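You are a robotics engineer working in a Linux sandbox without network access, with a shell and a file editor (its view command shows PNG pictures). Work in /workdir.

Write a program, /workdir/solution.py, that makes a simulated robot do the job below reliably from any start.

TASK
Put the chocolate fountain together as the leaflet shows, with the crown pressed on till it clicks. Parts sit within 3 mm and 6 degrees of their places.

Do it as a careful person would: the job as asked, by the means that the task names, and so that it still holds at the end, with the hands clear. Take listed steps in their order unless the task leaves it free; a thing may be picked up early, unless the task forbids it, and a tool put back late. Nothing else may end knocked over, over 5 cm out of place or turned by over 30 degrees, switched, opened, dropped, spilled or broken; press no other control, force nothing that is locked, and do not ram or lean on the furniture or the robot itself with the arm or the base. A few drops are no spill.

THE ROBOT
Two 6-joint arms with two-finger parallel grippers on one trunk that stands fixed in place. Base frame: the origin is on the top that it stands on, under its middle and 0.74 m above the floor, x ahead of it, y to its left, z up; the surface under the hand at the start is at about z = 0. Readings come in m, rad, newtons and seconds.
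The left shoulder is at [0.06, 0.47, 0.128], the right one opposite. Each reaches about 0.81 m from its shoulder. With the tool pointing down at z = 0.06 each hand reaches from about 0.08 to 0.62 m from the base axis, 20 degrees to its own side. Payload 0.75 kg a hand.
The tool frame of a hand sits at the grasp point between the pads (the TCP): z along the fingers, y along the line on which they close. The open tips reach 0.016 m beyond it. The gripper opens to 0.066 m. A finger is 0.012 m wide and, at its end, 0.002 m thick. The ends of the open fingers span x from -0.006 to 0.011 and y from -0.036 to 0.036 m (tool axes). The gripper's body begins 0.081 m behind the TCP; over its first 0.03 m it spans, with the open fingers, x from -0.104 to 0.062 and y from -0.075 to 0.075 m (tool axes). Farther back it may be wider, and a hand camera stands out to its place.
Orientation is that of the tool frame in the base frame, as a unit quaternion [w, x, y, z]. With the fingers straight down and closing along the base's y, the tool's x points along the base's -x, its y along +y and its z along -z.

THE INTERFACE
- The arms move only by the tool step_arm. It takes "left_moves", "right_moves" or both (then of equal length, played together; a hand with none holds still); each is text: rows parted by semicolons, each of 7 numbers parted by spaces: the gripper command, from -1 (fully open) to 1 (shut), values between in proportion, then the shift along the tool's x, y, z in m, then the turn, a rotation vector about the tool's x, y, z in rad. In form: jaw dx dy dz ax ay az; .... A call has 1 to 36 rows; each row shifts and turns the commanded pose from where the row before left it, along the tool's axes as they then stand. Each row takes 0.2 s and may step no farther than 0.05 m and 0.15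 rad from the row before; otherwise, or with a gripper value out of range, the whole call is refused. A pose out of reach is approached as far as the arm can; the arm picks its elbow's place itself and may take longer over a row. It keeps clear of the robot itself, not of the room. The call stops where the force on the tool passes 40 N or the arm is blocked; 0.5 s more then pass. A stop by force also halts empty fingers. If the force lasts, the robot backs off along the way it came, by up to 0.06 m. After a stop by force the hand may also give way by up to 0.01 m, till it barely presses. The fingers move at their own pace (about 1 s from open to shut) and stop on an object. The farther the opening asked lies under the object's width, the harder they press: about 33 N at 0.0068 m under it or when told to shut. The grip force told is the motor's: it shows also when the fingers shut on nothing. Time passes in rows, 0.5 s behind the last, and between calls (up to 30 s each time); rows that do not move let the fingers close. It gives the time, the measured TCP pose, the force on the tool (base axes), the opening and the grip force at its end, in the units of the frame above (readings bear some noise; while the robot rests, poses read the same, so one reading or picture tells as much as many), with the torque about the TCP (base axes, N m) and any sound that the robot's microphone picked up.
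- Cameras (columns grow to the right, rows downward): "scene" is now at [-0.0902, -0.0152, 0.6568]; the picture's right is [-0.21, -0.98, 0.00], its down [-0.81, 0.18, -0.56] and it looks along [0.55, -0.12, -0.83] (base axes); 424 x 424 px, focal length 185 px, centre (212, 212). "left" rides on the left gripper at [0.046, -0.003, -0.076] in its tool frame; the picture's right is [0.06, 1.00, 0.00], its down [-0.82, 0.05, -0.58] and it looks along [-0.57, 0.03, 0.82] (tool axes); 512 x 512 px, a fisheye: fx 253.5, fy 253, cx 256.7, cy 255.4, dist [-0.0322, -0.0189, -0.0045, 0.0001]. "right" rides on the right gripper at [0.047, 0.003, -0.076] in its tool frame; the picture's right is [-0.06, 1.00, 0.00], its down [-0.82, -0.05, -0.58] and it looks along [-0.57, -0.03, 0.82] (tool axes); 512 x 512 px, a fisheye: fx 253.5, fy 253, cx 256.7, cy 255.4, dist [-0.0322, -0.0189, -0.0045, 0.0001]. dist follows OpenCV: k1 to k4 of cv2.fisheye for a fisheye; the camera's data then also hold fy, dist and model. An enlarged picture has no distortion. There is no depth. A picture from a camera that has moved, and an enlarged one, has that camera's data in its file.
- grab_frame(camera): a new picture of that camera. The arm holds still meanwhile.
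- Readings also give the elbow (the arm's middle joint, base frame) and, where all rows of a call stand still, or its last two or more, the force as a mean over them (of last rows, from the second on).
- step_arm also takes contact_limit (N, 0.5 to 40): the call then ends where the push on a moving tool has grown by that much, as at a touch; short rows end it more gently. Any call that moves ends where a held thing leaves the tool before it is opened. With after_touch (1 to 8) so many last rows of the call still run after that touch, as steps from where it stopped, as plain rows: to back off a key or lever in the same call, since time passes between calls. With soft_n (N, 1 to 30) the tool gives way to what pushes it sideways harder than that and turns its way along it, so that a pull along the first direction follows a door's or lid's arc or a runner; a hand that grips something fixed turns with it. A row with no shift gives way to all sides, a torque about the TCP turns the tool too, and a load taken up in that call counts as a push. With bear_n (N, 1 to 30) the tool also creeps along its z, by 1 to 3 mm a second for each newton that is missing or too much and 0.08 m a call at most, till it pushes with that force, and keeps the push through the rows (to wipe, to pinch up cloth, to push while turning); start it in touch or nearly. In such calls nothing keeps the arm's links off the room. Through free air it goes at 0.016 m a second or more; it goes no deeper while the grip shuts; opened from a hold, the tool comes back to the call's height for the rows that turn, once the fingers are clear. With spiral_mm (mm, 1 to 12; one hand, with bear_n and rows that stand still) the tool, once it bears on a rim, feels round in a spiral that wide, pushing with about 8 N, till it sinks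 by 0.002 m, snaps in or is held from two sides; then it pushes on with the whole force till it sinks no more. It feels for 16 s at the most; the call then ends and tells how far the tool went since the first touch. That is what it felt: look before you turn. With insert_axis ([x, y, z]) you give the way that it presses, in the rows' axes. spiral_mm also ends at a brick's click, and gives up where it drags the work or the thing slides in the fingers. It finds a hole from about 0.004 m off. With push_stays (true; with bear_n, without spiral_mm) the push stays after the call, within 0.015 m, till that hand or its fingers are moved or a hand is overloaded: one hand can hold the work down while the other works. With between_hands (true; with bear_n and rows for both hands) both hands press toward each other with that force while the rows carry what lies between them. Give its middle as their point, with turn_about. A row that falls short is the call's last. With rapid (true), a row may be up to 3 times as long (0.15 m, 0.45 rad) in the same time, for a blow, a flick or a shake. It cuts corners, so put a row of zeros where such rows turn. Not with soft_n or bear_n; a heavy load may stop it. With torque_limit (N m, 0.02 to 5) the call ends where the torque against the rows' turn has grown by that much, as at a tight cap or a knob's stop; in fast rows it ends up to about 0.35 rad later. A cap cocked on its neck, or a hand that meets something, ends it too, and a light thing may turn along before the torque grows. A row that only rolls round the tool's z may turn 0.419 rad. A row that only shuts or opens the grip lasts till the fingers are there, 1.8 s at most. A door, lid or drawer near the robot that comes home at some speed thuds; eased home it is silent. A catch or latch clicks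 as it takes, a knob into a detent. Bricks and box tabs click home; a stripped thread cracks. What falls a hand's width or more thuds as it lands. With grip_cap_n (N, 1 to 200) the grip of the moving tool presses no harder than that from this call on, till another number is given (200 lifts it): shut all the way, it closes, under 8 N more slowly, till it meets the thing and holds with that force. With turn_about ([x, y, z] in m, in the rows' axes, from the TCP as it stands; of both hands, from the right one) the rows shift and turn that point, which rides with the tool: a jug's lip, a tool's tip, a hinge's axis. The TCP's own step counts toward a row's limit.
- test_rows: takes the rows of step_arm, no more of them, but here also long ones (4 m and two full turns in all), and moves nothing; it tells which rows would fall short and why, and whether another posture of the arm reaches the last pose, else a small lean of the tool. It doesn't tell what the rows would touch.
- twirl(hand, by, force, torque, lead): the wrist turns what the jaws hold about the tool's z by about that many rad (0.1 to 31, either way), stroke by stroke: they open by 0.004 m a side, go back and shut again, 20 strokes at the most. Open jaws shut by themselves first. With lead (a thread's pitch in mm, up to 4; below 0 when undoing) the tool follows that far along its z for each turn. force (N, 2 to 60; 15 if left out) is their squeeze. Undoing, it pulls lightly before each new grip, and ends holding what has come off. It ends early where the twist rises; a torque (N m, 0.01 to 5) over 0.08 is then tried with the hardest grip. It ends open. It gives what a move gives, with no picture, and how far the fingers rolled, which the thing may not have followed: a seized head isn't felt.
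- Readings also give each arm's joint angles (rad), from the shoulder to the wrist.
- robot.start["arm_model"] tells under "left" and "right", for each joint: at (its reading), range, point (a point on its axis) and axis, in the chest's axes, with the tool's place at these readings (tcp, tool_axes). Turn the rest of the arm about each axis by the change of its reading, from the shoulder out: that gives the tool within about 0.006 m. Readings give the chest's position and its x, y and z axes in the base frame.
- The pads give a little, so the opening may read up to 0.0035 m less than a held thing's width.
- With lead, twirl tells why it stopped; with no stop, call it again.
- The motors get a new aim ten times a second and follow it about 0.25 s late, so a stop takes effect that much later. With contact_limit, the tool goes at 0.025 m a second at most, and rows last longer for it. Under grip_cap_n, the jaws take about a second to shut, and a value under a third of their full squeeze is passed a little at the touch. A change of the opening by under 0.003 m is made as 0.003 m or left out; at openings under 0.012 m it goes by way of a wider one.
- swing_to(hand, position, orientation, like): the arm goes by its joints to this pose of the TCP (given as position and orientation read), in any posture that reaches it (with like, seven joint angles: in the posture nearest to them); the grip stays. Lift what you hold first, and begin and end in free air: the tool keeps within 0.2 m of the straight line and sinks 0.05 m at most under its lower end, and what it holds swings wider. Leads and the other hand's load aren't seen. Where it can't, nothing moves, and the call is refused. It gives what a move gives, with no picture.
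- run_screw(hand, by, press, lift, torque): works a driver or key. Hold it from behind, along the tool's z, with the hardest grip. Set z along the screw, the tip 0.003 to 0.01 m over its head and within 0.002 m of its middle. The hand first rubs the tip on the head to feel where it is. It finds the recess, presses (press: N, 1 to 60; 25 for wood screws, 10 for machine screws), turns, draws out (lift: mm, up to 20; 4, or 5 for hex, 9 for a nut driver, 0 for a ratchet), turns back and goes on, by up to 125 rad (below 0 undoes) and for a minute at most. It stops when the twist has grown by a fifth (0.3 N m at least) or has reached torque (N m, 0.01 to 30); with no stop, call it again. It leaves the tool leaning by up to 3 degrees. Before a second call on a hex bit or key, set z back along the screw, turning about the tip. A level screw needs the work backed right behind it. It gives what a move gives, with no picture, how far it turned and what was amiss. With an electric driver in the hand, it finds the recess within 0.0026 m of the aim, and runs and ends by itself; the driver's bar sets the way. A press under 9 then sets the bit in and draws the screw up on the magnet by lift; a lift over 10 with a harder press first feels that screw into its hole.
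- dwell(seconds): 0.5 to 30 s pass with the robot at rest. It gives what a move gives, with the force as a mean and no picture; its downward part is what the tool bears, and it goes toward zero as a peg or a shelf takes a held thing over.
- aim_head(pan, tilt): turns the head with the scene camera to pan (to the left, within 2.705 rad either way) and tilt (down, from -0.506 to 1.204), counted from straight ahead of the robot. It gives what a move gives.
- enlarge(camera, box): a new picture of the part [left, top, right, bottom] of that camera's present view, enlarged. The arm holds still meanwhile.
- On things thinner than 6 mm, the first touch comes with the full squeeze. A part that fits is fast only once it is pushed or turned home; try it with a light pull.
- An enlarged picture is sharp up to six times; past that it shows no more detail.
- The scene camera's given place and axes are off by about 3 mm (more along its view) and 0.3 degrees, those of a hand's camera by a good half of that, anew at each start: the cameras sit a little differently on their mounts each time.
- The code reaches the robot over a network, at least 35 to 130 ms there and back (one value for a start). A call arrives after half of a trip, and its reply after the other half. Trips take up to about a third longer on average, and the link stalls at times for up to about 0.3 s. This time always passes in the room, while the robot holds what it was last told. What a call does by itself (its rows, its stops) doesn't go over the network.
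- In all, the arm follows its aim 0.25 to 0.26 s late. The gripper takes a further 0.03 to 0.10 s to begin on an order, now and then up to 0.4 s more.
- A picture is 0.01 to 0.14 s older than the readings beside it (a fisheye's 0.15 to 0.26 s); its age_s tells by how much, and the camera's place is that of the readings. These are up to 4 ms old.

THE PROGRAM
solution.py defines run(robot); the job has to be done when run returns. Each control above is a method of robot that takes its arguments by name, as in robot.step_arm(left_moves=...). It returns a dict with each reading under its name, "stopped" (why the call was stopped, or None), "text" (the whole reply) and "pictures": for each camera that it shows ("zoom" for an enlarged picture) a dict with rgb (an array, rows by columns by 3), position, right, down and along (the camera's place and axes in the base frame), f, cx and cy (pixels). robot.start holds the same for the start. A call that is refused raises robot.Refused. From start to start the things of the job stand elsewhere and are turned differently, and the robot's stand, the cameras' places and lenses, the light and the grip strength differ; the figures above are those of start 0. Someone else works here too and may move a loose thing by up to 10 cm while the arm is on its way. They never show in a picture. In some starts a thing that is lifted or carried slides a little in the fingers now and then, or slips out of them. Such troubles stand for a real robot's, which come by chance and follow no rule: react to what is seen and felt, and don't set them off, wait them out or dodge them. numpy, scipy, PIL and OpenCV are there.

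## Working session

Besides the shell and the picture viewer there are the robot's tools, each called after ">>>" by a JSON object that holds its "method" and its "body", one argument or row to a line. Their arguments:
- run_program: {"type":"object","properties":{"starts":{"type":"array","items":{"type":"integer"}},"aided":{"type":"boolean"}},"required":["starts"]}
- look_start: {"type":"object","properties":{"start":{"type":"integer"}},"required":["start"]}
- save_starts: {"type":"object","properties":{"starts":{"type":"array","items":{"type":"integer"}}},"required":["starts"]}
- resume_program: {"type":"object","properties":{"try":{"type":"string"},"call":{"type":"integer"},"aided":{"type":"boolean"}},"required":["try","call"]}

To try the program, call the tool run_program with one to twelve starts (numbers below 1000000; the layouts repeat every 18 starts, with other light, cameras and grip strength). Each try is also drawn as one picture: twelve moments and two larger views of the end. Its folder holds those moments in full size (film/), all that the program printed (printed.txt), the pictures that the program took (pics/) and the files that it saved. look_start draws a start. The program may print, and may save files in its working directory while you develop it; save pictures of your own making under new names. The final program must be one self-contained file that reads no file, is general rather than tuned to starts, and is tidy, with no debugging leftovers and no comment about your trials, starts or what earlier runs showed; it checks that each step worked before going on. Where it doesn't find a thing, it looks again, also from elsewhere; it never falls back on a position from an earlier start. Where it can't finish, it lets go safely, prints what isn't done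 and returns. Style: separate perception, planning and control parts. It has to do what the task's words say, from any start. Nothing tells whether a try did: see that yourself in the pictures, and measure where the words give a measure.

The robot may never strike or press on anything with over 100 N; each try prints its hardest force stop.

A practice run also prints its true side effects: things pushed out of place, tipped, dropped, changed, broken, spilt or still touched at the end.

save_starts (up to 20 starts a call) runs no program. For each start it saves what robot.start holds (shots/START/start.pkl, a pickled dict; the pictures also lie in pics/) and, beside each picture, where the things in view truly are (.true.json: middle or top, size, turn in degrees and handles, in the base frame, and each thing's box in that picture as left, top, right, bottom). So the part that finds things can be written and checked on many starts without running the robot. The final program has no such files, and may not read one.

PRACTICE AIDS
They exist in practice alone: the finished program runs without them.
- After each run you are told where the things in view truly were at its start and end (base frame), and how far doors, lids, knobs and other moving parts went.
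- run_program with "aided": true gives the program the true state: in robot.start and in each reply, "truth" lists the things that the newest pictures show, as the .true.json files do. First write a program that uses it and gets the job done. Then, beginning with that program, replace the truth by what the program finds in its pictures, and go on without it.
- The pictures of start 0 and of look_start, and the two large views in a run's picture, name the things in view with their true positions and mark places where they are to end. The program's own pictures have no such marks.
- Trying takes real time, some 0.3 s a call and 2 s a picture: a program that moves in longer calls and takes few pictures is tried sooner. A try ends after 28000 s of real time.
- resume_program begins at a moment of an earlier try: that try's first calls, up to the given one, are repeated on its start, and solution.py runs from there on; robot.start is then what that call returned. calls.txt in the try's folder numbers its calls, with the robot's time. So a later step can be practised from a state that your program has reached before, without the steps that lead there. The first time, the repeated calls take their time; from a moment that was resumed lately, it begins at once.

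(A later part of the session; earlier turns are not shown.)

```bash
cd /workdir; cat build.sh; ls; wc -l src/*
```

```text
#!/bin/sh
# build.sh [extra dev files...]
cd /workdir && cat src/[a-z]_*.py "$@" > solution.py && python -c "import ast;ast.parse(open('solution.py').read())" && wc -l solution.py
build.sh
dev
mont.py
pics
runs
shots
solution.py
src
src_012
src_013
src_014
src_015
src_016
start0
tab.py
   130 src/a_math.py
   242 src/b_shapes.py
   104 src/c_picture.py
   173 src/d_match.py
    83 src/e_arm.py
    66 src/f_parts.py
   253 src/g_belief.py
   290 src/h_eyes.py
   182 src/i_servo.py
   305 src/j_plan.py
   536 src/k_job.py
  2364 total
```

```bash
cd /workdir; cat src/a_math.py src/b_shapes.py src/c_picture.py
```

```text
"""Assembles the chocolate fountain in the order of its leaflet."""
import contextlib
import copy
import dataclasses
import functools
import heapq
import itertools

import cv2
import numpy as np
from scipy import ndimage
from scipy.spatial import ConvexHull
from scipy.spatial.transform import Rotation

MM = 1e-3
DEG = np.pi / 180
UP = np.array([0.0, 0.0, 1.0])
HANDS = ("left", "right")


class Setback(Exception):
    """A step has not worked."""


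def other_hand(hand):
    return HANDS[hand == "left"]


# ======================================================================================
# Rigid motions
# ======================================================================================

def rot(v):
    """Rotation matrix of a rotation vector."""
    return cv2.Rodrigues(np.asarray(v, float))[0]


def rotvec(R):
    return Rotation.from_matrix(R).as_rotvec()


def about_y(a):
    c, s = np.cos(a), np.sin(a)
    return np.array([[c, 0, s], [0, 1, 0], [-s, 0, c]])


def about_z(a):
    c, s = np.cos(a), np.sin(a)
    return np.array([[c, -s, 0], [s, c, 0], [0, 0, 1]])


def pose(p=(0, 0, 0), R=None):
    T = np.eye(4)
    T[:3, 3] = p
    if R is not None:
        T[:3, :3] = R
    return T


def inv(T):
    return pose(-T[:3, :3].T @ T[:3, 3], T[:3, :3].T)


def apply(T, points):
    return np.asarray(points) @ T[:3, :3].T + T[:3, 3]


def nudge(T, twist):
    """T shifted and turned along its own axes."""
    return T @ pose(twist[:3], rot(twist[3:]))


def twist_between(A, B):
    M = inv(A) @ B
    return np.r_[M[:3, 3], rotvec(M[:3, :3])]


def adjoint(T):
    """Takes twists along T's own axes to the axes in which T is given."""
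    R = T[:3, :3]
    return np.block([[R, np.cross(T[:3, 3], R.T).T], [np.zeros((3, 3)), R]])


def scatter(mm, degrees):
    """Covariance of a twist, from its standard deviations."""
    return np.diag(np.r_[np.ones(3) * mm * MM, np.ones(3) * degrees * DEG] ** 2)


def margins(across, height, tilt, turn):
    """Tolerances for the errors of an upright thing, from mm and degrees."""
    return np.r_[np.array([across, across, height]) * MM, np.array([tilt, tilt, turn]) * DEG]


def within(error, tolerance):
    e = error / tolerance
    return max(np.hypot(e[0], e[1]), abs(e[2]), np.hypot(e[3], e[4]), abs(e[5])) <= 1


def shifted(T, d):
    return pose(T[:3, 3] + d, T[:3, :3])


def turned(T, v, about):
    """T turned by the base-frame rotation vector v about a point."""
    R = rot(v)
    return pose(about + R @ (T[:3, 3] - about), R @ T[:3, :3])


def unit(v):
    return v / (np.linalg.norm(v, axis=-1, keepdims=True) + 1e-12)


def wrap(a, period=2 * np.pi):
    return (a + period / 2) % period - period / 2


def swing(a, b):
    """Rotation vector of the shortest turn that takes direction a to direction b."""
    axis = np.cross(a, b)
    return unit(axis) * np.arctan2(np.linalg.norm(axis), a @ b)


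def lean(T):
    return np.arccos(np.clip(T[2, 2], -1, 1))


def heading(T):
    return np.arctan2(T[1, 0] - T[0, 1], T[0, 0] + T[1, 1])


# ======================================================================================
# Shapes
# ======================================================================================

def along_line(line, spacing):
    """Evenly spaced points of a polyline, and its direction at each."""
    run = np.r_[0, np.cumsum(np.linalg.norm(np.diff(line, axis=0), axis=1))]
    count = max(1, int(round(run[-1] / spacing)))
    at = (np.arange(count) + 0.5) / count * run[-1]
    piece = np.searchsorted(run, at) - 1
    tangents = unit(line[piece + 1] - line[piece])
    return line[piece] + tangents * (at - run[piece])[:, None], tangents


def convex_profile(points):
    """Radii and heights, counter-clockwise, of the convex turned body that holds the points."""
    radii, heights = np.hypot(points[:, 0], points[:, 1]), points[:, 2]
    profile = np.c_[np.r_[radii, 0, 0], np.r_[heights, heights.min(), heights.max()]].round(4)
    return profile[ConvexHull(profile).vertices]


class Lathe:
    """A turned body, from its closed profile (radius, height in mm, counter-clockwise).

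    `faint` lists the profile's corners that give no dependable edge."""

    def __init__(self, profile, faint=()):
        self.a = np.array(profile, float) * MM
        self.b = np.roll(self.a, -1, 0)
        d = self.b - self.a
        self.length = np.linalg.norm(d, axis=1)
        self.normal = np.c_[d[:, 1], -d[:, 0]] / self.length[:, None]
        self.faint = set(faint)
        self.radius, self.height = self.a.max(0)
        self.middle = UP * self.height / 2

    def edges(self, eye, spacing):
        """Points, tangents and curve numbers of the edges seen from eye."""
        far, towards = np.hypot(eye[0], eye[1]) + 1e-9, np.arctan2(eye[1], eye[0])
        found = []

        def add(number, phi, rz, tangent, normal):
            c, s = np.cos(phi), np.sin(phi)
            rz = np.broadcast_to(rz, (len(phi), 2))
            tr, tphi, tz = tangent
            found.append(np.c_[rz[:, 0] * c, rz[:, 0] * s, rz[:, 1],
                               tr * c - tphi * s, tr * s + tphi * c, np.full(len(phi), tz),
                               normal[0] * c, normal[0] * s, np.full(len(phi), normal[1]),
                               np.full(len(phi), number)])

        for i, (r, z) in enumerate(self.a):
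            before, after = self.normal[i - 1], self.normal[i]
            if r > 0 and i not in self.faint:
                count = max(12, int(2 * np.pi * r / spacing))
                phi = np.arange(count) * 2 * np.pi / count
                facing = [n[0] * (far * np.cos(phi - towards) - r) + n[1] * (eye[2] - z) > 0
                          for n in (before, after)]
                convex = before[0] * after[1] - before[1] * after[0] > 0
                keep = (facing[0] ^ facing[1]) & convex
                if before @ after < np.cos(40 * DEG):
                    keep |= facing[0] & facing[1]
                add(3 * i, phi[keep], (r, z), (0, 1, 0), unit(before + after))
            if after[0] > 0.05 and not {i, (i + 1) % len(self.a)} <= self.faint:
                limb = (after[0] * r - after[1] * (eye[2] - z)) / (after[0] * far)
                count = int(round(self.length[i] / spacing))
                if abs(limb) < 1 and count:
                    along = (np.arange(count)[:, None] + 0.5) / count
                    for k, side in ((1, 1), (2, -1)):
                        add(3 * i + k, np.full(count, towards + side * np.arccos(limb)),
                            self.a[i] + along * (self.b[i] - self.a[i]),
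                            (-after[1], 0, after[0]), after)
        rows = np.vstack(found)
        rows = rows[~self.hides(eye, rows[:, :3] + 0.25 * MM * rows[:, 6:9])]
        return rows[:, :3], rows[:, 3:6], rows[:, 9].astype(int)

    def hides(self, eye, points):
        """Which of the points this body hides from eye."""
        d = eye - points
        miss = np.linalg.norm(np.cross(self.middle - points, unit(d)), axis=1)
        near = miss < np.hypot(self.radius, self.height / 2)
        (x, y, z), (dx, dy, dz) = points[near].T[:, :, None], d[near].T[:, :, None]
        nr, nz = self.normal.T
        rest = (self.normal * self.a).sum(1) - nz * z
        A = nr ** 2 * (dx * dx + dy * dy) - (nz * dz) ** 2
        B = nr ** 2 * (x * dx + y * dy) + rest * nz * dz
        C = nr ** 2 * (x * x + y * y) - rest ** 2
        root = np.sqrt(np.maximum(B * B - A * C, 0))
        A = np.where(np.abs(A) < 1e-18, 1e-18, A)
        hidden = np.zeros(len(points), bool)
        for t in ((-B + root) / A, (-B - root) / A):
            r, h = np.hypot(x + t * dx, y + t * dy) - self.a[:, 0], z + t * dz - self.a[:, 1]
            along = h * nr - r * nz
            hidden[near] |= ((t > 0) & (t < 1) & (np.abs(r * nr + h * nz) < 1e-6)
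                             & (along >= 0) & (along <= self.length)).any(1)
        return hidden

    def surface(self, spacing):
        rings = np.vstack([self.a, along_line(np.vstack([self.a, self.a[:1]]), spacing)[0]])
        return np.array([(r * np.cos(phi), r * np.sin(phi), z) for r, z in rings for phi in
                         np.linspace(0, 2 * np.pi, int(2 * np.pi * r / spacing) + 3)[1:]])


class Screw:
    """A thin right-handed flight (mm) that rises from the height `start` on the x axis."""

    def __init__(self, inner, outer, start, pitch, turns, thickness):
        self.inner, self.outer, self.start = inner * MM, outer * MM, start * MM
        self.rise, self.sweep = pitch * MM / (2 * np.pi), turns * 2 * np.pi
        self.thickness = thickness * MM
        phi = np.linspace(0, self.sweep, int(48 * turns))
        rim = np.c_[self.outer * np.cos(phi), self.outer * np.sin(phi), self.start + self.rise * phi]
        root = rim * (inner / outer, inner / outer, 1)
        self.lines = [rim, np.array([root[0], rim[0]]), np.array([root[-1], rim[-1]])]
        self.middle = UP * rim[:, 2].mean()

    def edges(self, eye, spacing):
        found = []
        for k, (line, side) in enumerate(itertools.product(self.lines, (1, -1))):
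            points, tangents = along_line(line + side * UP * self.thickness / 2, spacing)
            outward = unit(points * (1, 1, 0))
            face = side * (UP - np.cross(UP, outward) * self.rise / self.outer)
            facing = [((eye - points) * n).sum(1) > 0 for n in (outward, face)]
            keep = (facing[0] | facing[1]) & ~self.hides(eye, points + MM * unit(eye - points))
            found.append((points[keep], tangents[keep], np.full(keep.sum(), k)))
        return tuple(np.concatenate(column) for column in zip(*found))

    def hides(self, eye, points):
        d = unit(eye - points)
        flat = (d[:, :2] ** 2).sum(1) + 1e-9
        nearest = -(points[:, :2] * d[:, :2]).sum(1) / flat
        half = nearest ** 2 - ((points[:, :2] ** 2).sum(1) - self.outer ** 2) / flat
        half = np.sqrt(np.maximum(half, 0))
        steps = np.maximum(nearest[:, None] + half[:, None] * np.linspace(-1, 1, 13), 0)
        x, y, z = np.moveaxis(points[:, None] + steps[..., None] * d[:, None], -1, 0)
        height = (z - self.start) / self.rise
        level = np.floor((height - np.unwrap(np.arctan2(y, x))) / (2 * np.pi))
        within = (height[:, 1:] > 0) & (height[:, 1:] < self.sweep)
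        return ((np.diff(level) != 0) & within).any(1)

    def surface(self, spacing):
        return along_line(self.lines[0], spacing)[0]


class Hull:
    """A convex body, from its corners in mm; edges show between the first `outlined` of them."""

    def __init__(self, corners, outlined=None):
        self.corners = np.array(corners, float) * MM
        hull = ConvexHull(self.corners)
        self.faces = self.corners[hull.simplices]
        self.planes = np.unique(np.round(hull.equations, 7), axis=0)
        self.middle = (self.corners.min(0) + self.corners.max(0)) / 2
        self.reach = np.linalg.norm(self.corners - self.middle, axis=1).max()
        self.creases = []
        for i, others in enumerate(hull.neighbors):
            for k in others[others > i]:
                ends = np.intersect1d(hull.simplices[i], hull.simplices[k])
                normals = hull.equations[[i, k], :3]
                if normals[0] @ normals[1] < 0.999 and ends.max() < (outlined or len(corners)):
                    self.creases.append((self.corners[ends], normals))

    @classmethod
    def box(cls, x, y, z):
        return cls(list(itertools.product(x, y, z)))

    @classmethod
    def column(cls, radius, low, high):
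        return cls([(radius * np.cos(a), radius * np.sin(a), z)
                    for a in np.arange(10) * np.pi / 5 for z in (low, high)])

    @classmethod
    def around(cls, points):
        """A simple hull round an upright turned body's points."""
        return cls([(1.03 * r * np.cos(a), 1.03 * r * np.sin(a), z)
                    for r, z in convex_profile(points) / MM for a in np.arange(12) * np.pi / 6])

    def cloud(self):
        return self.surface(15 * MM)

    def distance(self, points):
        """A lower bound of the points' distance; below zero inside."""
        return (points @ self.planes[:, :3].T + self.planes[:, 3]).max(-1)

    def edges(self, eye, spacing):
        found = [(np.zeros((0, 3)), np.zeros((0, 3)), np.zeros(0, int))]
        for k, (ends, normals) in enumerate(self.creases):
            if (normals @ (eye - ends[0]) > 0).any():
                points, tangents = along_line(ends, spacing)
                found.append((points, tangents, np.full(len(points), k)))
        return tuple(np.concatenate(column) for column in zip(*found))

    def hides(self, eye, points, margin=0.0):
        start = points @ self.planes[:, :3].T + self.planes[:, 3] - margin
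        rate = (eye - points) @ self.planes[:, :3].T + 1e-12
        t = -start / rate
        enter = np.where(rate < 0, t, 0).max(1)
        leave = np.where(rate > 0, t, 1).min(1)
        return np.maximum(enter, 0) < np.minimum(leave, 1)

    def surface(self, spacing):
        points = []
        for face in self.faces:
            n = int(np.linalg.norm(face - np.roll(face, 1, 0), axis=1).max() / spacing) + 1
            points.append(np.array([(i, k, n - i - k) for i in range(n + 1)
                                    for k in range(n + 1 - i)]) @ face / n)
        points = np.vstack([self.corners] + points)
        return points[np.unique(np.rint(points / (0.7 * spacing)), axis=0, return_index=True)[1]]


class Group:
    """Several shapes, each with its pose in the group, that hide one another."""

    def __init__(self, members):
        self.members = [(shape, T, inv(T)) for shape, T in members]
        self.middle = np.mean([apply(T, shape.middle) for shape, T in members], 0)

    @classmethod
    def of(cls, *shapes):
        return cls([(shape, pose()) for shape in shapes])

    def edges(self, eye, spacing):
        found, first = [], 0
        for k, (shape, T, back) in enumerate(self.members):
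            points, tangents, curves = shape.edges(apply(back, eye), spacing)
            points = apply(T, points)
            keep = ~self.hides(eye, points + 0.5 * MM * unit(eye - points), but=k)
            found.append((points[keep], tangents[keep] @ T[:3, :3].T, curves[keep] + first))
            first += 100 * (1 + curves.max(initial=0) // 100)
        return tuple(np.concatenate(column) for column in zip(*found))

    def hides(self, eye, points, but=None):
        hidden = np.zeros(len(points), bool)
        for k, (shape, _, back) in enumerate(self.members):
            if k != but:
                hidden |= shape.hides(apply(back, eye), apply(back, points))
        return hidden

    def surface(self, spacing):
        return np.vstack([apply(T, shape.surface(spacing)) for shape, T, _ in self.members])


# ======================================================================================
# Perception: pictures and their edges
# ======================================================================================

class Picture:
    """A camera picture with its lens, its stated pose and its edge maps."""

    DIRECTIONS = 8

    def __init__(self, data):
        self.rgb = np.asarray(data["rgb"])
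        self.size = np.array(self.rgb.shape[1::-1])
        axes = np.column_stack([data["right"], data["down"], data["along"]])
        self.stated = pose(data["position"], Rotation.from_matrix(axes).as_matrix())
        self.focal = np.array([data["f"], data.get("fy", data["f"])], float)
        self.centre = np.array([data["cx"], data["cy"]], float) - 0.5
        self.dist = np.asarray(data["dist"]) if data.get("model") == "fisheye" else None
        self._gradient, self._maps = None, {}

    def project(self, points):
        """Pixels of points that are given in the camera's frame."""
        xy, z = points[..., :2], points[..., 2:]
        if self.dist is None:
            return self.centre + self.focal * xy / np.maximum(z, 1e-3)
        r = np.linalg.norm(xy, axis=-1, keepdims=True) + 1e-12
        angle = np.arctan2(r, z)
        inner = np.minimum(angle, 1.25)
        bent = angle * (1 + sum(k * inner ** (2 * i + 2) for i, k in enumerate(self.dist)))
        return self.centre + self.focal * xy * bent / r

    def slopes(self, points):
        """Change of the pixels with the points: N x 2 x 3."""
        return np.stack([(self.project(points + d) - self.project(points - d)) / 2e-5
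                         for d in np.eye(3) * 1e-5], -1)

    def inside(self, pixels, border=4):
        ok = ((pixels > border) & (pixels < self.size - 1 - border)).all(-1)
        if self.dist is not None:
            ok &= np.linalg.norm((pixels - self.centre) / self.focal, axis=-1) < 0.98
        return ok

    def gradient(self):
        """Slopes of brightness and of two colour differences, in units of the grain."""
        if self._gradient is None:
            r, g, b = np.moveaxis(self.rgb.astype(np.float32), -1, 0)
            layers = []
            for layer, blur, weight in ((0.3 * r + 0.5 * g + 0.2 * b, 0.8, 1.0),
                                        (r - g, 1.2, 0.4), (b - (r + g) / 2, 1.2, 0.4)):
                layer = cv2.GaussianBlur(layer, (0, 0), blur)
                slope = np.dstack([cv2.Scharr(layer, cv2.CV_32F, 1, 0),
                                   cv2.Scharr(layer, cv2.CV_32F, 0, 1)]) / 32
                layers.append(slope * weight / max(1.48 * np.median(np.abs(slope)), 0.3))
            self._gradient = [layer.astype(np.float32) for layer in layers]
        return self._gradient

    def slope_across(self, pixels, normals, offsets):
        """Edge strength on lines across the given edge points: N x len(offsets)."""
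        gradient, total = self.gradient(), 0
        tangents = np.c_[-normals[:, 1], normals[:, 0]]
        line = pixels[:, None] + offsets[None, :, None] * normals[:, None]
        for along in (-1.5, 0, 1.5):
            at = (line + along * tangents[:, None]).astype(np.float32)
            total = total + np.stack([cv2.remap(layer, at, None, cv2.INTER_LINEAR) for layer in gradient], -2)
        across = np.linalg.norm((total * normals[:, None, None]).sum(-1), axis=-1) / 3
        along = np.linalg.norm((total * tangents[:, None, None]).sum(-1), axis=-1) / 3
        return across, along

    def nearness(self, reach):
        """For each edge direction, a map of how near an edge of that direction lies, less
        what is usual round about."""
        if reach not in self._maps:
            g = np.stack(self.gradient(), -2)
            xx, yy = (g[..., 0] ** 2).sum(-1), (g[..., 1] ** 2).sum(-1)
            xy = (g[..., 0] * g[..., 1]).sum(-1)
            xx, yy, xy = (cv2.GaussianBlur(m, (0, 0), 0.7) for m in (xx, yy, xy))
            angle = 0.5 * np.arctan2(2 * xy, xx - yy)
            size = np.sqrt(np.hypot(xx - yy, 2 * xy))
            v, u = np.indices(size.shape, dtype=np.float32)
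            crest = np.ones(size.shape, bool)
            for side in (1, -1):
                crest &= size >= cv2.remap(size, u + side * np.cos(angle), v + side * np.sin(angle),
                                           cv2.INTER_LINEAR)
            strength = crest * np.clip((size - 1.5) / (size + 2), 0, 1)
            span = np.arange(-int(2 * reach), int(2 * reach) + 1)
            maps = []
            for k in range(self.DIRECTIONS):
                off = wrap(angle - k * np.pi / self.DIRECTIONS, np.pi)
                layer = (strength * np.exp(-0.5 * (off / (14 * DEG)) ** 2)).astype(np.float32)
                fading = 0.5 * (span / reach) ** 2
                layer = np.log(layer + 1e-4)
                layer = ndimage.grey_dilation(layer, structure=-fading[None])
                layer = np.exp(ndimage.grey_dilation(layer, structure=-fading[:, None]))
                maps.append(layer - 0.7 * cv2.GaussianBlur(layer, (0, 0), 5 * reach))
            self._maps[reach] = np.array(maps)
        return self._maps[reach]

    def score(self, pixels, normals, reach):
        """Nearness of a like-directed edge for each edge point."""
        maps = self.nearness(reach)
        k = np.rint(np.arctan2(normals[..., 1], normals[..., 0]) * self.DIRECTIONS / np.pi)
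        u, v = np.moveaxis(np.clip(np.rint(pixels), 0, self.size - 1).astype(int), -1, 0)
        return maps[k.astype(int) % self.DIRECTIONS, v, u] * self.inside(pixels, 1)
```

```bash
cd /workdir; cat src/d_match.py src/e_arm.py src/f_parts.py
```

```text
# ======================================================================================
# Perception: fitting a shape to the edges of a picture
# ======================================================================================

class Outline:
    """The edge points that a shape shows in a picture when it has the pose `M` there."""

    def __init__(self, picture, shape, M, hidden=None, gap=5.0, most=700, border=4):
        self.picture, self.M = picture, M
        middle = apply(M, shape.middle)
        reach = np.linalg.norm(middle) if picture.dist is not None else max(middle[2], 0.05)
        self.scale = picture.focal[0] / max(reach, 0.05)
        self.grain = max(1.0, 0.15 * MM * self.scale)
        points, tangents, curves = shape.edges(inv(M)[:3, 3], max(gap / self.scale, 0.4 * MM))
        seen = apply(M, points)
        keep = picture.inside(picture.project(seen), border) & (seen[:, 2] > 0.01)
        self.whole = int(keep.sum())
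        if hidden is not None and keep.any():
            keep[keep] = ~hidden(seen[keep])
        keep = np.flatnonzero(keep)
        self.share = len(keep) / max(self.whole, 1)
        self.gap = gap * max(len(keep) / most, 1)
        if len(keep) > most:
            keep = keep[np.linspace(0, len(keep) - 1, most).astype(int)]
        self.points, self.tangents, self.curves = points[keep], tangents[keep], curves[keep]
        self.move(M)
        self.crowded = self.find_crowded()

    def __len__(self):
        return len(self.points)

    def move(self, M):
        self.M = M
        seen = apply(M, self.points)
        self.pixels = self.picture.project(seen)
        slopes = self.picture.slopes(seen) @ M[:3, :3]
        run = np.einsum("nij,nj->ni", slopes, self.tangents)
        self.normals = unit(np.c_[run[:, 1], -run[:, 0]])
        self.flow = np.concatenate([slopes, np.cross(self.points[:, None], slopes)], -1)
        self.across = np.einsum("ni,nij->nj", self.normals, self.flow)
        self.fineness = np.linalg.norm(self.across[:, :3], axis=1)

    def find_crowded(self):
        """Points with another edge so close beside them that the two blur into one."""
        d = self.pixels[None] - self.pixels[:, None]
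        across = np.abs(np.einsum("ijk,ik->ij", d, self.normals))
        beside = (across < 3.5) & (across > 0.3) & ((d ** 2).sum(-1) < 12 + (0.6 * self.gap) ** 2)
        alike = np.abs(self.normals @ self.normals.T) > 0.85
        return (beside & alike & (self.curves[None] != self.curves[:, None])).any(1)

    def scores(self, twists, reach):
        """How well the outline meets edges under each of many changes of pose."""
        result = []
        for part in np.array_split(twists, 1 + len(twists) // 1500):
            R = self.M[:3, :3] @ Rotation.from_rotvec(part[:, 3:]).as_matrix()
            seen = self.points @ R.transpose(0, 2, 1) + apply(self.M, part[:, :3])[:, None]
            result.append(self.picture.score(self.picture.project(seen), self.normals, reach).mean(1))
        return np.concatenate(result)

    def snap(self, width):
        """Distance across each point to the likeliest edge, and how much that edge counts."""
        half = np.ceil(2.5 * width + 1)
        offsets = np.arange(-half, half + 0.25, 0.5)
        across, along = self.picture.slope_across(self.pixels, self.normals, offsets)
        left, middle, right = across[:, :-2], across[:, 1:-1], across[:, 2:]
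        crest = (middle > left) & (middle >= right) & (middle > 1.6 * along[:, 1:-1])
        at = offsets[1:-1] + 0.25 * (left - right) / np.minimum(left - 2 * middle + right, -1e-6) * crest
        strength = crest * np.clip((middle - 1.5) / (middle + 2), 0, 1)
        worth = strength * np.exp(-0.5 * (at / width) ** 2)
        best = (np.arange(len(at)), worth.argmax(1))
        return at[best], worth[best]

    def evidence(self, width):
        """Normal equations of the edges' distances. Errors along one curve are not independent,
        so a curve's weight levels off with its length."""
        off, worth = self.snap(width * self.grain)
        per_curve = np.bincount(self.curves, worth)[self.curves] * self.gap
        weight = worth * self.gap / (20 + per_curve / 10)
        weight /= 0.5 ** 2 + (0.1 * MM * self.fineness) ** 2 + 1.5 ** 2 * self.crowded
        return self.across.T @ (self.across * weight[:, None]), self.across.T @ (weight * off)


class Match:
    """The outcome of a fit: the pose in the camera's frame, what the edges alone say about it
    (`information`, `pull`), the share of the outline that lies on edges (`support`), and that share
    for the direction of edges that is borne out least (`weakest`)."""

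    DIRECTIONS = np.array([(np.cos(a), np.sin(a)) for a in np.arange(12) * np.pi / 12])

    def __init__(self, outline, twist, width):
        self.M, self.twist, self.outline = outline.M, twist, outline
        self.information, self.pull = outline.evidence(width)
        worth, facing = outline.snap(outline.grain)[1], (outline.normals @ self.DIRECTIONS.T) ** 2
        self.support = worth.mean()
        self.weakest = (worth @ facing / (facing.sum(0) + 0.02 * len(worth))).min()
        self.length = len(outline) * outline.gap


def refine(picture, shape, M0, prior, twist, hidden, widths):
    """Robust Gauss-Newton fit of the outline to the nearest edges."""
    for width in widths:
        outline = Outline(picture, shape, nudge(M0, twist), hidden)
        if len(outline) < 12:
            return None
        for _ in range(3):
            information, pull = outline.evidence(width)
            outline.move(nudge(outline.M, np.linalg.solve(information + prior, pull - prior @ twist)))
            twist = twist_between(M0, outline.M)
    return Match(outline, twist, width)


def search(outline, spread, keep=4):
    """Coarse-to-fine search, within the prior `spread`, for the poses that meet most edges."""
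    root = np.linalg.cholesky(spread)
    _, sizes, axes = np.linalg.svd(outline.flow.reshape(-1, 6) @ root, full_matrices=False)
    sizes = sizes / np.sqrt(len(outline))
    to_twist = axes @ root.T
    reach = 2.0
    while reach < 16 and (reach < sizes[2] / 1.5 or sizes[0] * sizes[1] > 90 * reach ** 2):
        reach *= 2

    def rate(z):
        return outline.scores(z @ to_twist, reach) - 0.004 * (z ** 2).sum(1)

    def leaders(z, value, count):
        chosen = []
        for i in np.argsort(-value)[:40 * count]:
            if all(np.linalg.norm((z[i] - z[k]) * sizes) > 1.5 * reach for k in chosen):
                chosen.append(i)
                if len(chosen) == count:
                    break
        return z[chosen], value[chosen]

    grid = [np.arange(-int(3.5 * s / reach), int(3.5 * s / reach) + 1) * reach / s for s in sizes[:2]]
    z = np.array([(a, b, 0, 0, 0, 0) for a in grid[0] for b in grid[1] if a * a + b * b < 12.5], float)
    z, value = leaders(z, rate(z), 12)
    random = np.random.default_rng(0)
    while True:
        value = rate(z)
        for stride in (1.2, 0.8, 0.5):
            steps = random.normal(size=(len(z), 60, 6)) * np.minimum(stride * reach / sizes, 0.8)
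            trials = z[:, None] + steps
            rated = rate(trials.reshape(-1, 6)).reshape(len(z), -1)
            better = rated.max(1) > value
            z[better] = trials[np.arange(len(z)), rated.argmax(1)][better]
            value = np.maximum(value, rated.max(1))
        z, value = leaders(z, value, max(keep, len(z) * 2 // 3))
        if reach <= 2:
            return z[:keep] @ to_twist
        reach /= 2


def match(picture, shape, M, spread, hidden=None):
    """Finds the shape near the pose M, whose covariance is `spread`."""
    spread = spread + np.diag([1e-10] * 3 + [1e-8] * 3)
    outline = Outline(picture, shape, M, hidden, most=220, border=-20)
    if len(outline) < 12:
        return None
    prior = np.linalg.inv(spread)
    fits = [refine(picture, shape, M, prior, twist, hidden, (2.0, 1.2))
            for twist in search(outline, spread)]
    fits = [f for f in fits if f is not None]
    if not fits:
        return None
    longest = max(f.length for f in fits)
    best = max(fits, key=lambda f: f.support * np.sqrt(f.length / longest)
               - 0.004 * f.twist @ prior @ f.twist)
    best = refine(picture, shape, M, prior, best.twist, hidden, (1.0, 0.8))
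    if best is not None:
        best.surprise = float(np.sqrt(best.twist @ prior @ best.twist))
    return best


# ======================================================================================
# The arm's kinematics
# ======================================================================================

def tool_axes(bearing, tilt, roll=0.0):
    """The tool pointing down, then raised by `tilt` towards `bearing`."""
    return about_z(bearing) @ about_y(np.pi - tilt) @ about_z(roll)


class Kinematics:
    """Joints: waist, shoulder, elbow, forearm roll, wrist pitch, wrist roll; the left arm's
    rolls are mirrored so that both arms share the same formulas."""

    USED = [0, 1, 3, 4, 5, 6]
    UPPER, FORE, HAND, KINK = np.hypot(0.3, 0.06), 0.3, 0.2, np.arctan2(0.06, 0.3)

    def __init__(self, hand, start):
        model = start["arm_model"][hand]
        self.shoulder = np.array(model["point"][1]) + start["chest position"]
        side = np.sign(model["axis"][0][2])
        self.signs = np.array([side, 1, 1, side, 1, side])
        self.low, self.high = np.array(model["range"])[self.USED].T

    def joints(self, reading):
        return np.array(reading)[self.USED] * self.signs

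    def frames(self, q):
        """Elbow, wrist and tool pose."""
        waist = about_z(q[0])
        elbow = self.shoulder + self.UPPER * (waist @ about_y(q[1] + self.KINK))[:, 2]
        forearm = waist @ about_y(q[1] + q[2])
        wrist = elbow + self.FORE * forearm[:, 2]
        R = forearm @ about_z(q[3]) @ about_y(q[4]) @ about_z(q[5])
        return elbow, wrist, pose(wrist + self.HAND * R[:, 2], R)

    def tool(self, q):
        return self.frames(q)[2]

    def links(self, q):
        """Poses of the upper arm and of the forearm."""
        waist = about_z(q[0])
        return (pose(self.shoulder, waist @ about_y(q[1])),
                pose(self.frames(q)[0], waist @ about_y(q[1] + q[2])))

    def jacobian(self, q, point=None):
        """Shift of a point on the tool, and the tool's turn, per turn of each joint."""
        elbow, wrist, T = self.frames(q)
        forearm = about_z(q[0]) @ about_y(q[1] + q[2])
        axes = np.array([UP, forearm[:, 1], forearm[:, 1], forearm[:, 2],
                         (forearm @ about_z(q[3]))[:, 1], T[:3, 2]])
        pivots = np.array([self.shoulder, self.shoulder, elbow, wrist, wrist, wrist])
        return np.r_[np.cross(axes, (T[:3, 3] if point is None else point) - pivots).T, axes.T]

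    def weight(self, q):
        """The torque of the links' weight about each joint (kg m)."""
        elbow, wrist, T = self.frames(q)
        lumps = ((1.5, elbow, 2), (1.0, wrist, 3), (1.2, T[:3, 3] - 0.13 * T[:3, 2], 6))
        return sum(-mass * self.jacobian(q, at)[2] * (np.arange(6) < borne) for mass, at, borne in lumps)

    def solve(self, T):
        """Joints that reach T with the elbow up and the wrist pitched forward, or None."""
        w = T[:3, 3] - self.HAND * T[:3, 2] - self.shoulder
        reach = np.linalg.norm(w)
        if not 0.1 < reach < self.UPPER + self.FORE:
            return None
        inner = np.arccos((self.UPPER ** 2 + reach ** 2 - self.FORE ** 2) / (2 * self.UPPER * reach))
        outer = np.arccos((self.FORE ** 2 + reach ** 2 - self.UPPER ** 2) / (2 * self.FORE * reach))
        waist, slope = np.arctan2(w[1], w[0]), np.arccos(w[2] / reach)
        shoulder = slope - inner - self.KINK
        R = (about_z(waist) @ about_y(slope + outer)).T @ T[:3, :3]
        roll = np.arctan2(R[1, 2], R[0, 2])
        R = about_z(roll).T @ R
        return np.array([waist, shoulder, slope + outer - shoulder, roll,
                         np.arctan2(R[0, 2], R[2, 2]), np.arctan2(R[1, 0], R[1, 1])])

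    def slack(self, q):
        """The least angle left before a joint's end."""
        return -1.0 if q is None else float(np.minimum(q - self.low, self.high - q).min())

    def bearing(self, point):
        return np.arctan2(*(point - self.shoulder)[1::-1])


# ======================================================================================
# What the parts and the robot look like (mm)
# ======================================================================================

def tier(rim, collar):
    knee, bore = (rim + collar) / 2, collar - 2.53
    return Lathe([(rim - 2, 0.25), (rim, 0.25), (rim - 3.95, 10.15), (knee, 18), (collar, 22.15), (collar, 34.6),
                  (collar - 0.5, 35.1), (bore, 35.1), (bore, 20.6), (knee, 15.5), (rim - 5.5, 9)], faint=[6])


SHAFT = Hull.box((-3.7, 3.7), (-3.7, 3.7), (87, 102.8))
FLIGHT = Screw(inner=6, outer=12.73, start=23.95, pitch=20.85, turns=5, thickness=1.28)
SHAPES = {
    "leaflet": Hull([(x, y, z) for x, z in ((-95.5, 2), (56, 264), (96, 0)) for y in (-210.3, 210.3)],
                    outlined=4),
    "base": Group.of(
        Lathe([(0, 4), (79, 4), (83.5, 10.75), (78.95, 38.2), (71.6, 52.2), (62, 68), (60.05, 68), (60.05, 74),
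               (15, 74), (15, 84), (12, 87), (0, 87)], faint=[1]),
        SHAFT),
    "basin": Lathe([(15.3, 0), (61.4, 0), (83.85, 16.2), (92.6, 35.25), (88.57, 35.25), (80.5, 17.1), (60.4, 2.05),
                    (18.8, 2.05), (18.8, 13.55), (17.4, 14.95), (15.3, 14.95)], faint=[0]),
    "block": Hull.box((-44.6, 44.6), (-44.6, 44.6), (0, 13.6)),
    "auger": Group.of(
        Lathe([(0, 0), (10.5, 0), (10.5, 18), (6, 22), (6, 150), (3, 152.1), (3, 166), (1.85, 168), (0, 168)],
              faint=[6]),
        FLIGHT),
    "tower": Lathe([(20.4, 0), (26.45, 0), (26.45, 49.3), (25.7, 50), (23.42, 50), (23.42, 85.3), (22.7, 86),
                    (20.42, 86), (20.42, 121.25), (19.7, 122), (17.42, 122), (17.42, 165.2), (16.65, 166),
                    (14, 166), (14, 25), (20.4, 15)], faint=[3, 6, 9, 12]),
    "large tier": tier(69.72, 26.38),
    "middle tier": tier(55.77, 23.38),
    "small tier": tier(42.8, 20.38),
    "crown": Lathe([(18.3, 0), (20.68, 0), (20.68, 11.4), (28.4, 22.3), (28.4, 22.45), (27.9, 22.45), (19.38, 11),
                    (14.06, 11), (14.06, 8), (17.6, 8)], faint=[3, 5, 8]),
    "guide": Lathe([(4.95, 0), (12.15, 0), (13.65, 1.5), (13.65, 8), (16.94, 8), (16.94, 10.5), (8.95, 10.5),
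                    (8.95, 32.9), (7.96, 33.9), (3.38, 33.9), (3.38, 3)], faint=[6]),
}
CLOUDS = {name: shape.surface(6 * MM if name != "leaflet" else 15 * MM) for name, shape in SHAPES.items()}
ENVELOPES = {name: shape if isinstance(shape, Hull) else Hull.around(CLOUDS[name])
             for name, shape in SHAPES.items()}

FINGER = [(x, y, z) for z, xs, ys in ((16, (-5.5, 5.5), (0, 2)), (-38, (-20, 31), (3, 23)),
                                      (-56, (-25, 35), (3, 25)), (-78, (-21, 26), (3, 25)))
          for x in xs for y in ys]
FINGERS = {side: Hull([(x, side * y, z) for x, y, z in FINGER]) for side in (1, -1)}
HAND_BODY = [
    Hull.box((-22, 25), (-76, 76), (-106, -77)),
    Hull.box((-36, 28), (-32, 32), (-232, -90)),
    Hull([(x, y, z) for x, z in ((-104, -94), (-118, -119), (-75, -139), (-30, -132), (-30, -104))
          for y in (-26, 26)]),
]
HAND_CAMERA = Hull.box((25, 62), (-11, 11), (-93, -70))
UPPER_ARM = Hull([(x, y, z) for x, z in ((-40, -30), (40, -30), (-35, 335), (95, 335), (95, 270))
                  for y in (-50, 50)])
FOREARM = Hull.box((-35, 35), (-42, 42), (-35, 325))
PEDESTAL = [Hull.column(105, -128, -106), Hull.column(78, -106, 35)]
MAST = Hull([(x + dx, y, z) for x, z, r in ((0, 0, 45), (-150, 600, 22)) for dx in (-r, r) for y in (-r, r)])
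WIDE_OPEN = 0.066


def gripper(T, gap):
    """The convex pieces of a gripper at the tool pose T, each with its pose."""
    fingers = [(FINGERS[side], T @ pose((0, side * gap / 2, 0))) for side in (1, -1)]
    return fingers + [(hull, T) for hull in HAND_BODY + [HAND_CAMERA]]
```

```bash
cd /workdir; cat src/g_belief.py; 
```

```text
# ======================================================================================
# Perception: what is believed about where everything is
# ======================================================================================

class Frame:
    """A pose in a parent frame; its error is a twist along its own axes."""

    def __init__(self, parent, T):
        self.parent, self.T = parent, T

    def sensitivity(self):
        return np.eye(6)

    def correct(self, error):
        self.T = nudge(self.T, error)


class Linkage:
    """The tool's pose by the joints' readings; its error lies in the readings' offsets."""

    def __init__(self, parent, kinematics, q):
        self.parent, self.kinematics, self.q, self.offsets = parent, kinematics, q, np.zeros(6)

    @property
    def T(self):
        return self.kinematics.tool(self.q + self.offsets)

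    def sensitivity(self):
        J, back = self.kinematics.jacobian(self.q + self.offsets), self.T[:3, :3].T
        return np.r_[back @ J[:3], back @ J[3:]]

    def correct(self, error):
        self.offsets = self.offsets + error


class Belief:
    """A tree of frames and the joint covariance of their errors (a Kalman filter).
    The name None stands for the table."""

    def __init__(self):
        self.frames, self.slots, self.P = {}, {}, np.zeros((0, 0))

    def put(self, name, frame, spread):
        """Sets a frame anew, forgetting all that was known of it."""
        if name not in self.slots:
            self.slots[name] = slice(len(self.P), len(self.P) + 6)
            self.P = np.pad(self.P, (0, 6))
        slot = self.slots[name]
        self.frames[name] = frame
        self.P[slot, :] = self.P[:, slot] = 0
        self.P[slot, slot] = spread

    def loosen(self, name, spread):
        self.P[self.slots[name], self.slots[name]] += spread

    def fade(self, name, kept, spread, rest=pose()):
        """Lets a frame stray back towards the pose `rest`, round which it has the covariance `spread`."""
        frame, slot = self.frames[name], self.slots[name]
        frame.T = nudge(rest, kept * twist_between(rest, frame.T))
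        self.P[slot, :] *= kept
        self.P[:, slot] *= kept
        self.loosen(name, (1 - kept ** 2) * spread)

    def pose(self, name, within=None):
        if within is not None:
            return inv(self.pose(within)) @ self.pose(name)
        if name is None:
            return pose()
        return self.pose(self.frames[name].parent) @ self.frames[name].T

    def sensitivity(self, name, within=None):
        """The twist of a pose, along its own axes, per error of each frame."""
        if within is not None:
            return self.sensitivity(name) - adjoint(self.pose(within, name)) @ self.sensitivity(within)
        if name is None:
            return np.zeros((6, len(self.P)))
        frame = self.frames[name]
        J = adjoint(inv(frame.T)) @ self.sensitivity(frame.parent)
        J[:, self.slots[name]] += frame.sensitivity()
        return J

    def spread(self, name, within=None):
        J = self.sensitivity(name, within)
        return J @ self.P @ J.T

    def attach(self, name, parent):
        """From now on the frame moves with another parent."""
        change = np.eye(len(self.P))
        change[self.slots[name]] = self.sensitivity(name, parent)
        self.frames[name] = Frame(parent, self.pose(name, parent))
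        self.P = change @ self.P @ change.T

    def turn(self, name, turn):
        """Renames a frame's axes, as for a round thing that is found to be turned otherwise."""
        change = np.eye(len(self.P))
        change[self.slots[name], self.slots[name]] = adjoint(inv(turn))
        self.frames[name].T = self.frames[name].T @ turn
        self.P = change @ self.P @ change.T

    def absorb(self, name, within, M, information, pull=np.zeros(6)):
        """Takes in a measurement of one frame within another, given as normal equations at M."""
        total = np.zeros(len(self.P))
        for _ in range(3):
            J = self.sensitivity(name, within)
            gain = self.P @ J.T @ np.linalg.inv(np.eye(6) + information @ J @ self.P @ J.T)
            miss = twist_between(self.pose(name, within), M) + J @ total
            step = gain @ (information @ miss + pull) - total
            total += step
            for key, frame in self.frames.items():
                frame.correct(step[self.slots[key]])
        self.P = self.P - gain @ information @ J @ self.P
        self.P = (self.P + self.P.T) / 2


class World:
    """The robot and the things round it, as far as they are known."""

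    FLEX = scatter(2.0, 0.35)

    def __init__(self, start):
        self.belief = Belief()
        self.kinematics = {hand: Kinematics(hand, start) for hand in HANDS}
        self.lenses = {camera: Picture(data) for camera, data in start["pictures"].items()}
        self.things, self.gaps, self.angles, self.mounts = [], {}, {}, {}
        self.belief.put("head", Frame(None, self.lenses["scene"].stated), np.zeros((6, 6)))
        self.belief.put("scene", Frame("head", pose()), scatter([3, 3, 4.5], 0.3))
        for hand, kinematics in self.kinematics.items():
            T = read_pose(start, hand)
            self.mounts[hand] = inv(T) @ self.lenses[hand].stated
            self.belief.put(hand + " stand", Frame(None, pose()), scatter(4.5, 0.5))
            self.belief.put(hand + " joints", Linkage(hand + " stand", kinematics, kinematics.solve(T)),
                            np.diag((np.array([1, 1, 1, 2.7, 2.7, 2.7]) * DEG) ** 2))
            self.belief.put(hand + " tool", Frame(hand + " joints", pose()), self.FLEX)
            self.belief.put(hand, Frame(hand + " tool", self.mounts[hand]), scatter(2.0, 0.2))
        self.read(start)

    def read(self, reply):
        for hand in HANDS:
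            if hand + "_position" in reply:
                self.gaps[hand], self.angles[hand] = reply[hand + "_finger_gap"], reply[hand + "_joint angles"]
                self.read_tool(hand, read_pose(reply, hand))

    def read_tool(self, hand, T):
        linkage = self.belief.frames[hand + " joints"]
        q = linkage.kinematics.solve(T)
        if q is not None:
            moved = max(np.linalg.norm(wrap(q - linkage.q)) - 0.003, 0)
            self.belief.fade(hand + " tool", np.exp(-moved / 2), self.FLEX)
            linkage.q = q

    def joints(self, hand):
        return self.belief.frames[hand + " joints"].q

    def tool(self, hand, q=None):
        """The tool's true pose, now or at the joint readings q."""
        frames = self.belief.frames
        q = (self.joints(hand) if q is None else q) + frames[hand + " joints"].offsets
        return frames[hand + " stand"].T @ self.kinematics[hand].tool(q) @ frames[hand + " tool"].T

    def solve(self, hand, T):
        """The joint readings at which the tool truly has the pose T, or None."""
        frames = self.belief.frames
        q = self.kinematics[hand].solve(inv(frames[hand + " stand"].T) @ T @ inv(frames[hand + " tool"].T))
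        return None if q is None else q - frames[hand + " joints"].offsets

    def pose(self, name, within=None):
        return self.belief.pose(name, within)

    def snapshot(self):
        frames = {name: copy.copy(frame) for name, frame in self.belief.frames.items()}
        return frames, dict(self.belief.slots), self.belief.P.copy(), list(self.things)

    def restore(self, snapshot):
        self.belief.frames, self.belief.slots, self.belief.P, self.things = snapshot

    def place(self, name, T, parent=None):
        """Takes a thing to be about at T in the frame `parent`."""
        upright = T[2, 2] > 0.99
        self.belief.put(name, Frame(parent, T), scatter(0.3, [0.15, 0.15, 0]) * (1 if upright else 25))
        self.loosen(name, 2)
        if name not in self.things:
            self.things.append(name)

    def forget(self, name):
        if name in self.things:
            self.belief.attach(name, None)
            self.things.remove(name)

    def leeway(self, name):
        """The covariance of a little shift of a thing: on the table, on another or between the pads."""
        frame, middle = self.belief.frames[name], SHAPES[name].middle
        if frame.parent is None:
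            axes, spread = pose(middle, frame.T[:3, :3].T), scatter([2.2, 2.2, 0], [0, 0, 2.2])
        elif frame.parent in SHAPES:
            axes, spread = pose(middle), scatter([0.3, 0.3, 0.6], 0.7)
        else:
            axes, spread = inv(frame.T) @ pose((0, 0, 0.01)), scatter([1, 0.25, 1], [0.5, 2, 0.5])
        A = adjoint(axes)
        A[5] *= not isinstance(SHAPES[name], Lathe)
        return A @ spread @ A.T

    def loosen(self, name, size):
        """Allows for a shift of a thing by so many times its leeway."""
        self.belief.loosen(name, size ** 2 * self.leeway(name))

    def parent(self, name):
        return self.belief.frames[name].parent

    def root(self, name):
        """The lowest thing of the pile that this one is in."""
        return self.root(self.parent(name)) if self.parent(name) in SHAPES else name

    def pile(self, name):
        """The things that rest on one another with this one."""
        return [other for other in self.things if name in self.things and self.root(other) == self.root(name)]

    def load(self, hand):
        """The name of what the hand holds, or None."""
        return next((name for name in self.things if self.parent(name) == hand + " tool"), None)

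    def arm(self, hand, q=None, gap=None):
        """The convex pieces of an arm's moving links, each with its pose."""
        q = self.joints(hand) if q is None else q
        links = zip((UPPER_ARM, FOREARM), self.kinematics[hand].links(q))
        return gripper(self.tool(hand, q), self.gaps[hand] if gap is None else gap) + list(links)

    def fixtures(self, hands=HANDS):
        return [(MAST, pose())] + [(hull, pose(self.kinematics[hand].shoulder))
                                   for hand in hands for hull in PEDESTAL]

    def hidden(self, camera, *names):
        """A test for points of these things, given in the camera's frame: is something else before them?"""
        C = self.pose(camera)
        hulls = self.fixtures() + [piece for hand in HANDS for piece in self.arm(hand)
                                   if not (piece[0] is HAND_CAMERA and hand == camera)]
        hulls = [(hull, inv(T) @ C) for hull, T in hulls]
        shapes = [(SHAPES[other], self.pose(camera, other)) for other in self.things if other not in names]

        def test(points):
            lifted, result = points - 1.5 * MM * unit(points), np.zeros(len(points), bool)
            for hull, B in hulls:
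                result |= hull.hides(B[:3, 3], apply(B, lifted), margin=1.5 * MM)
            for shape, B in shapes:
                result |= shape.hides(B[:3, 3], apply(B, lifted))
            return result
        return test


def read_pose(reply, hand):
    w, x, y, z = reply[hand + "_orientation"]
    return pose(reply[hand + "_position"], Rotation.from_quat([x, y, z, w]).as_matrix())
```

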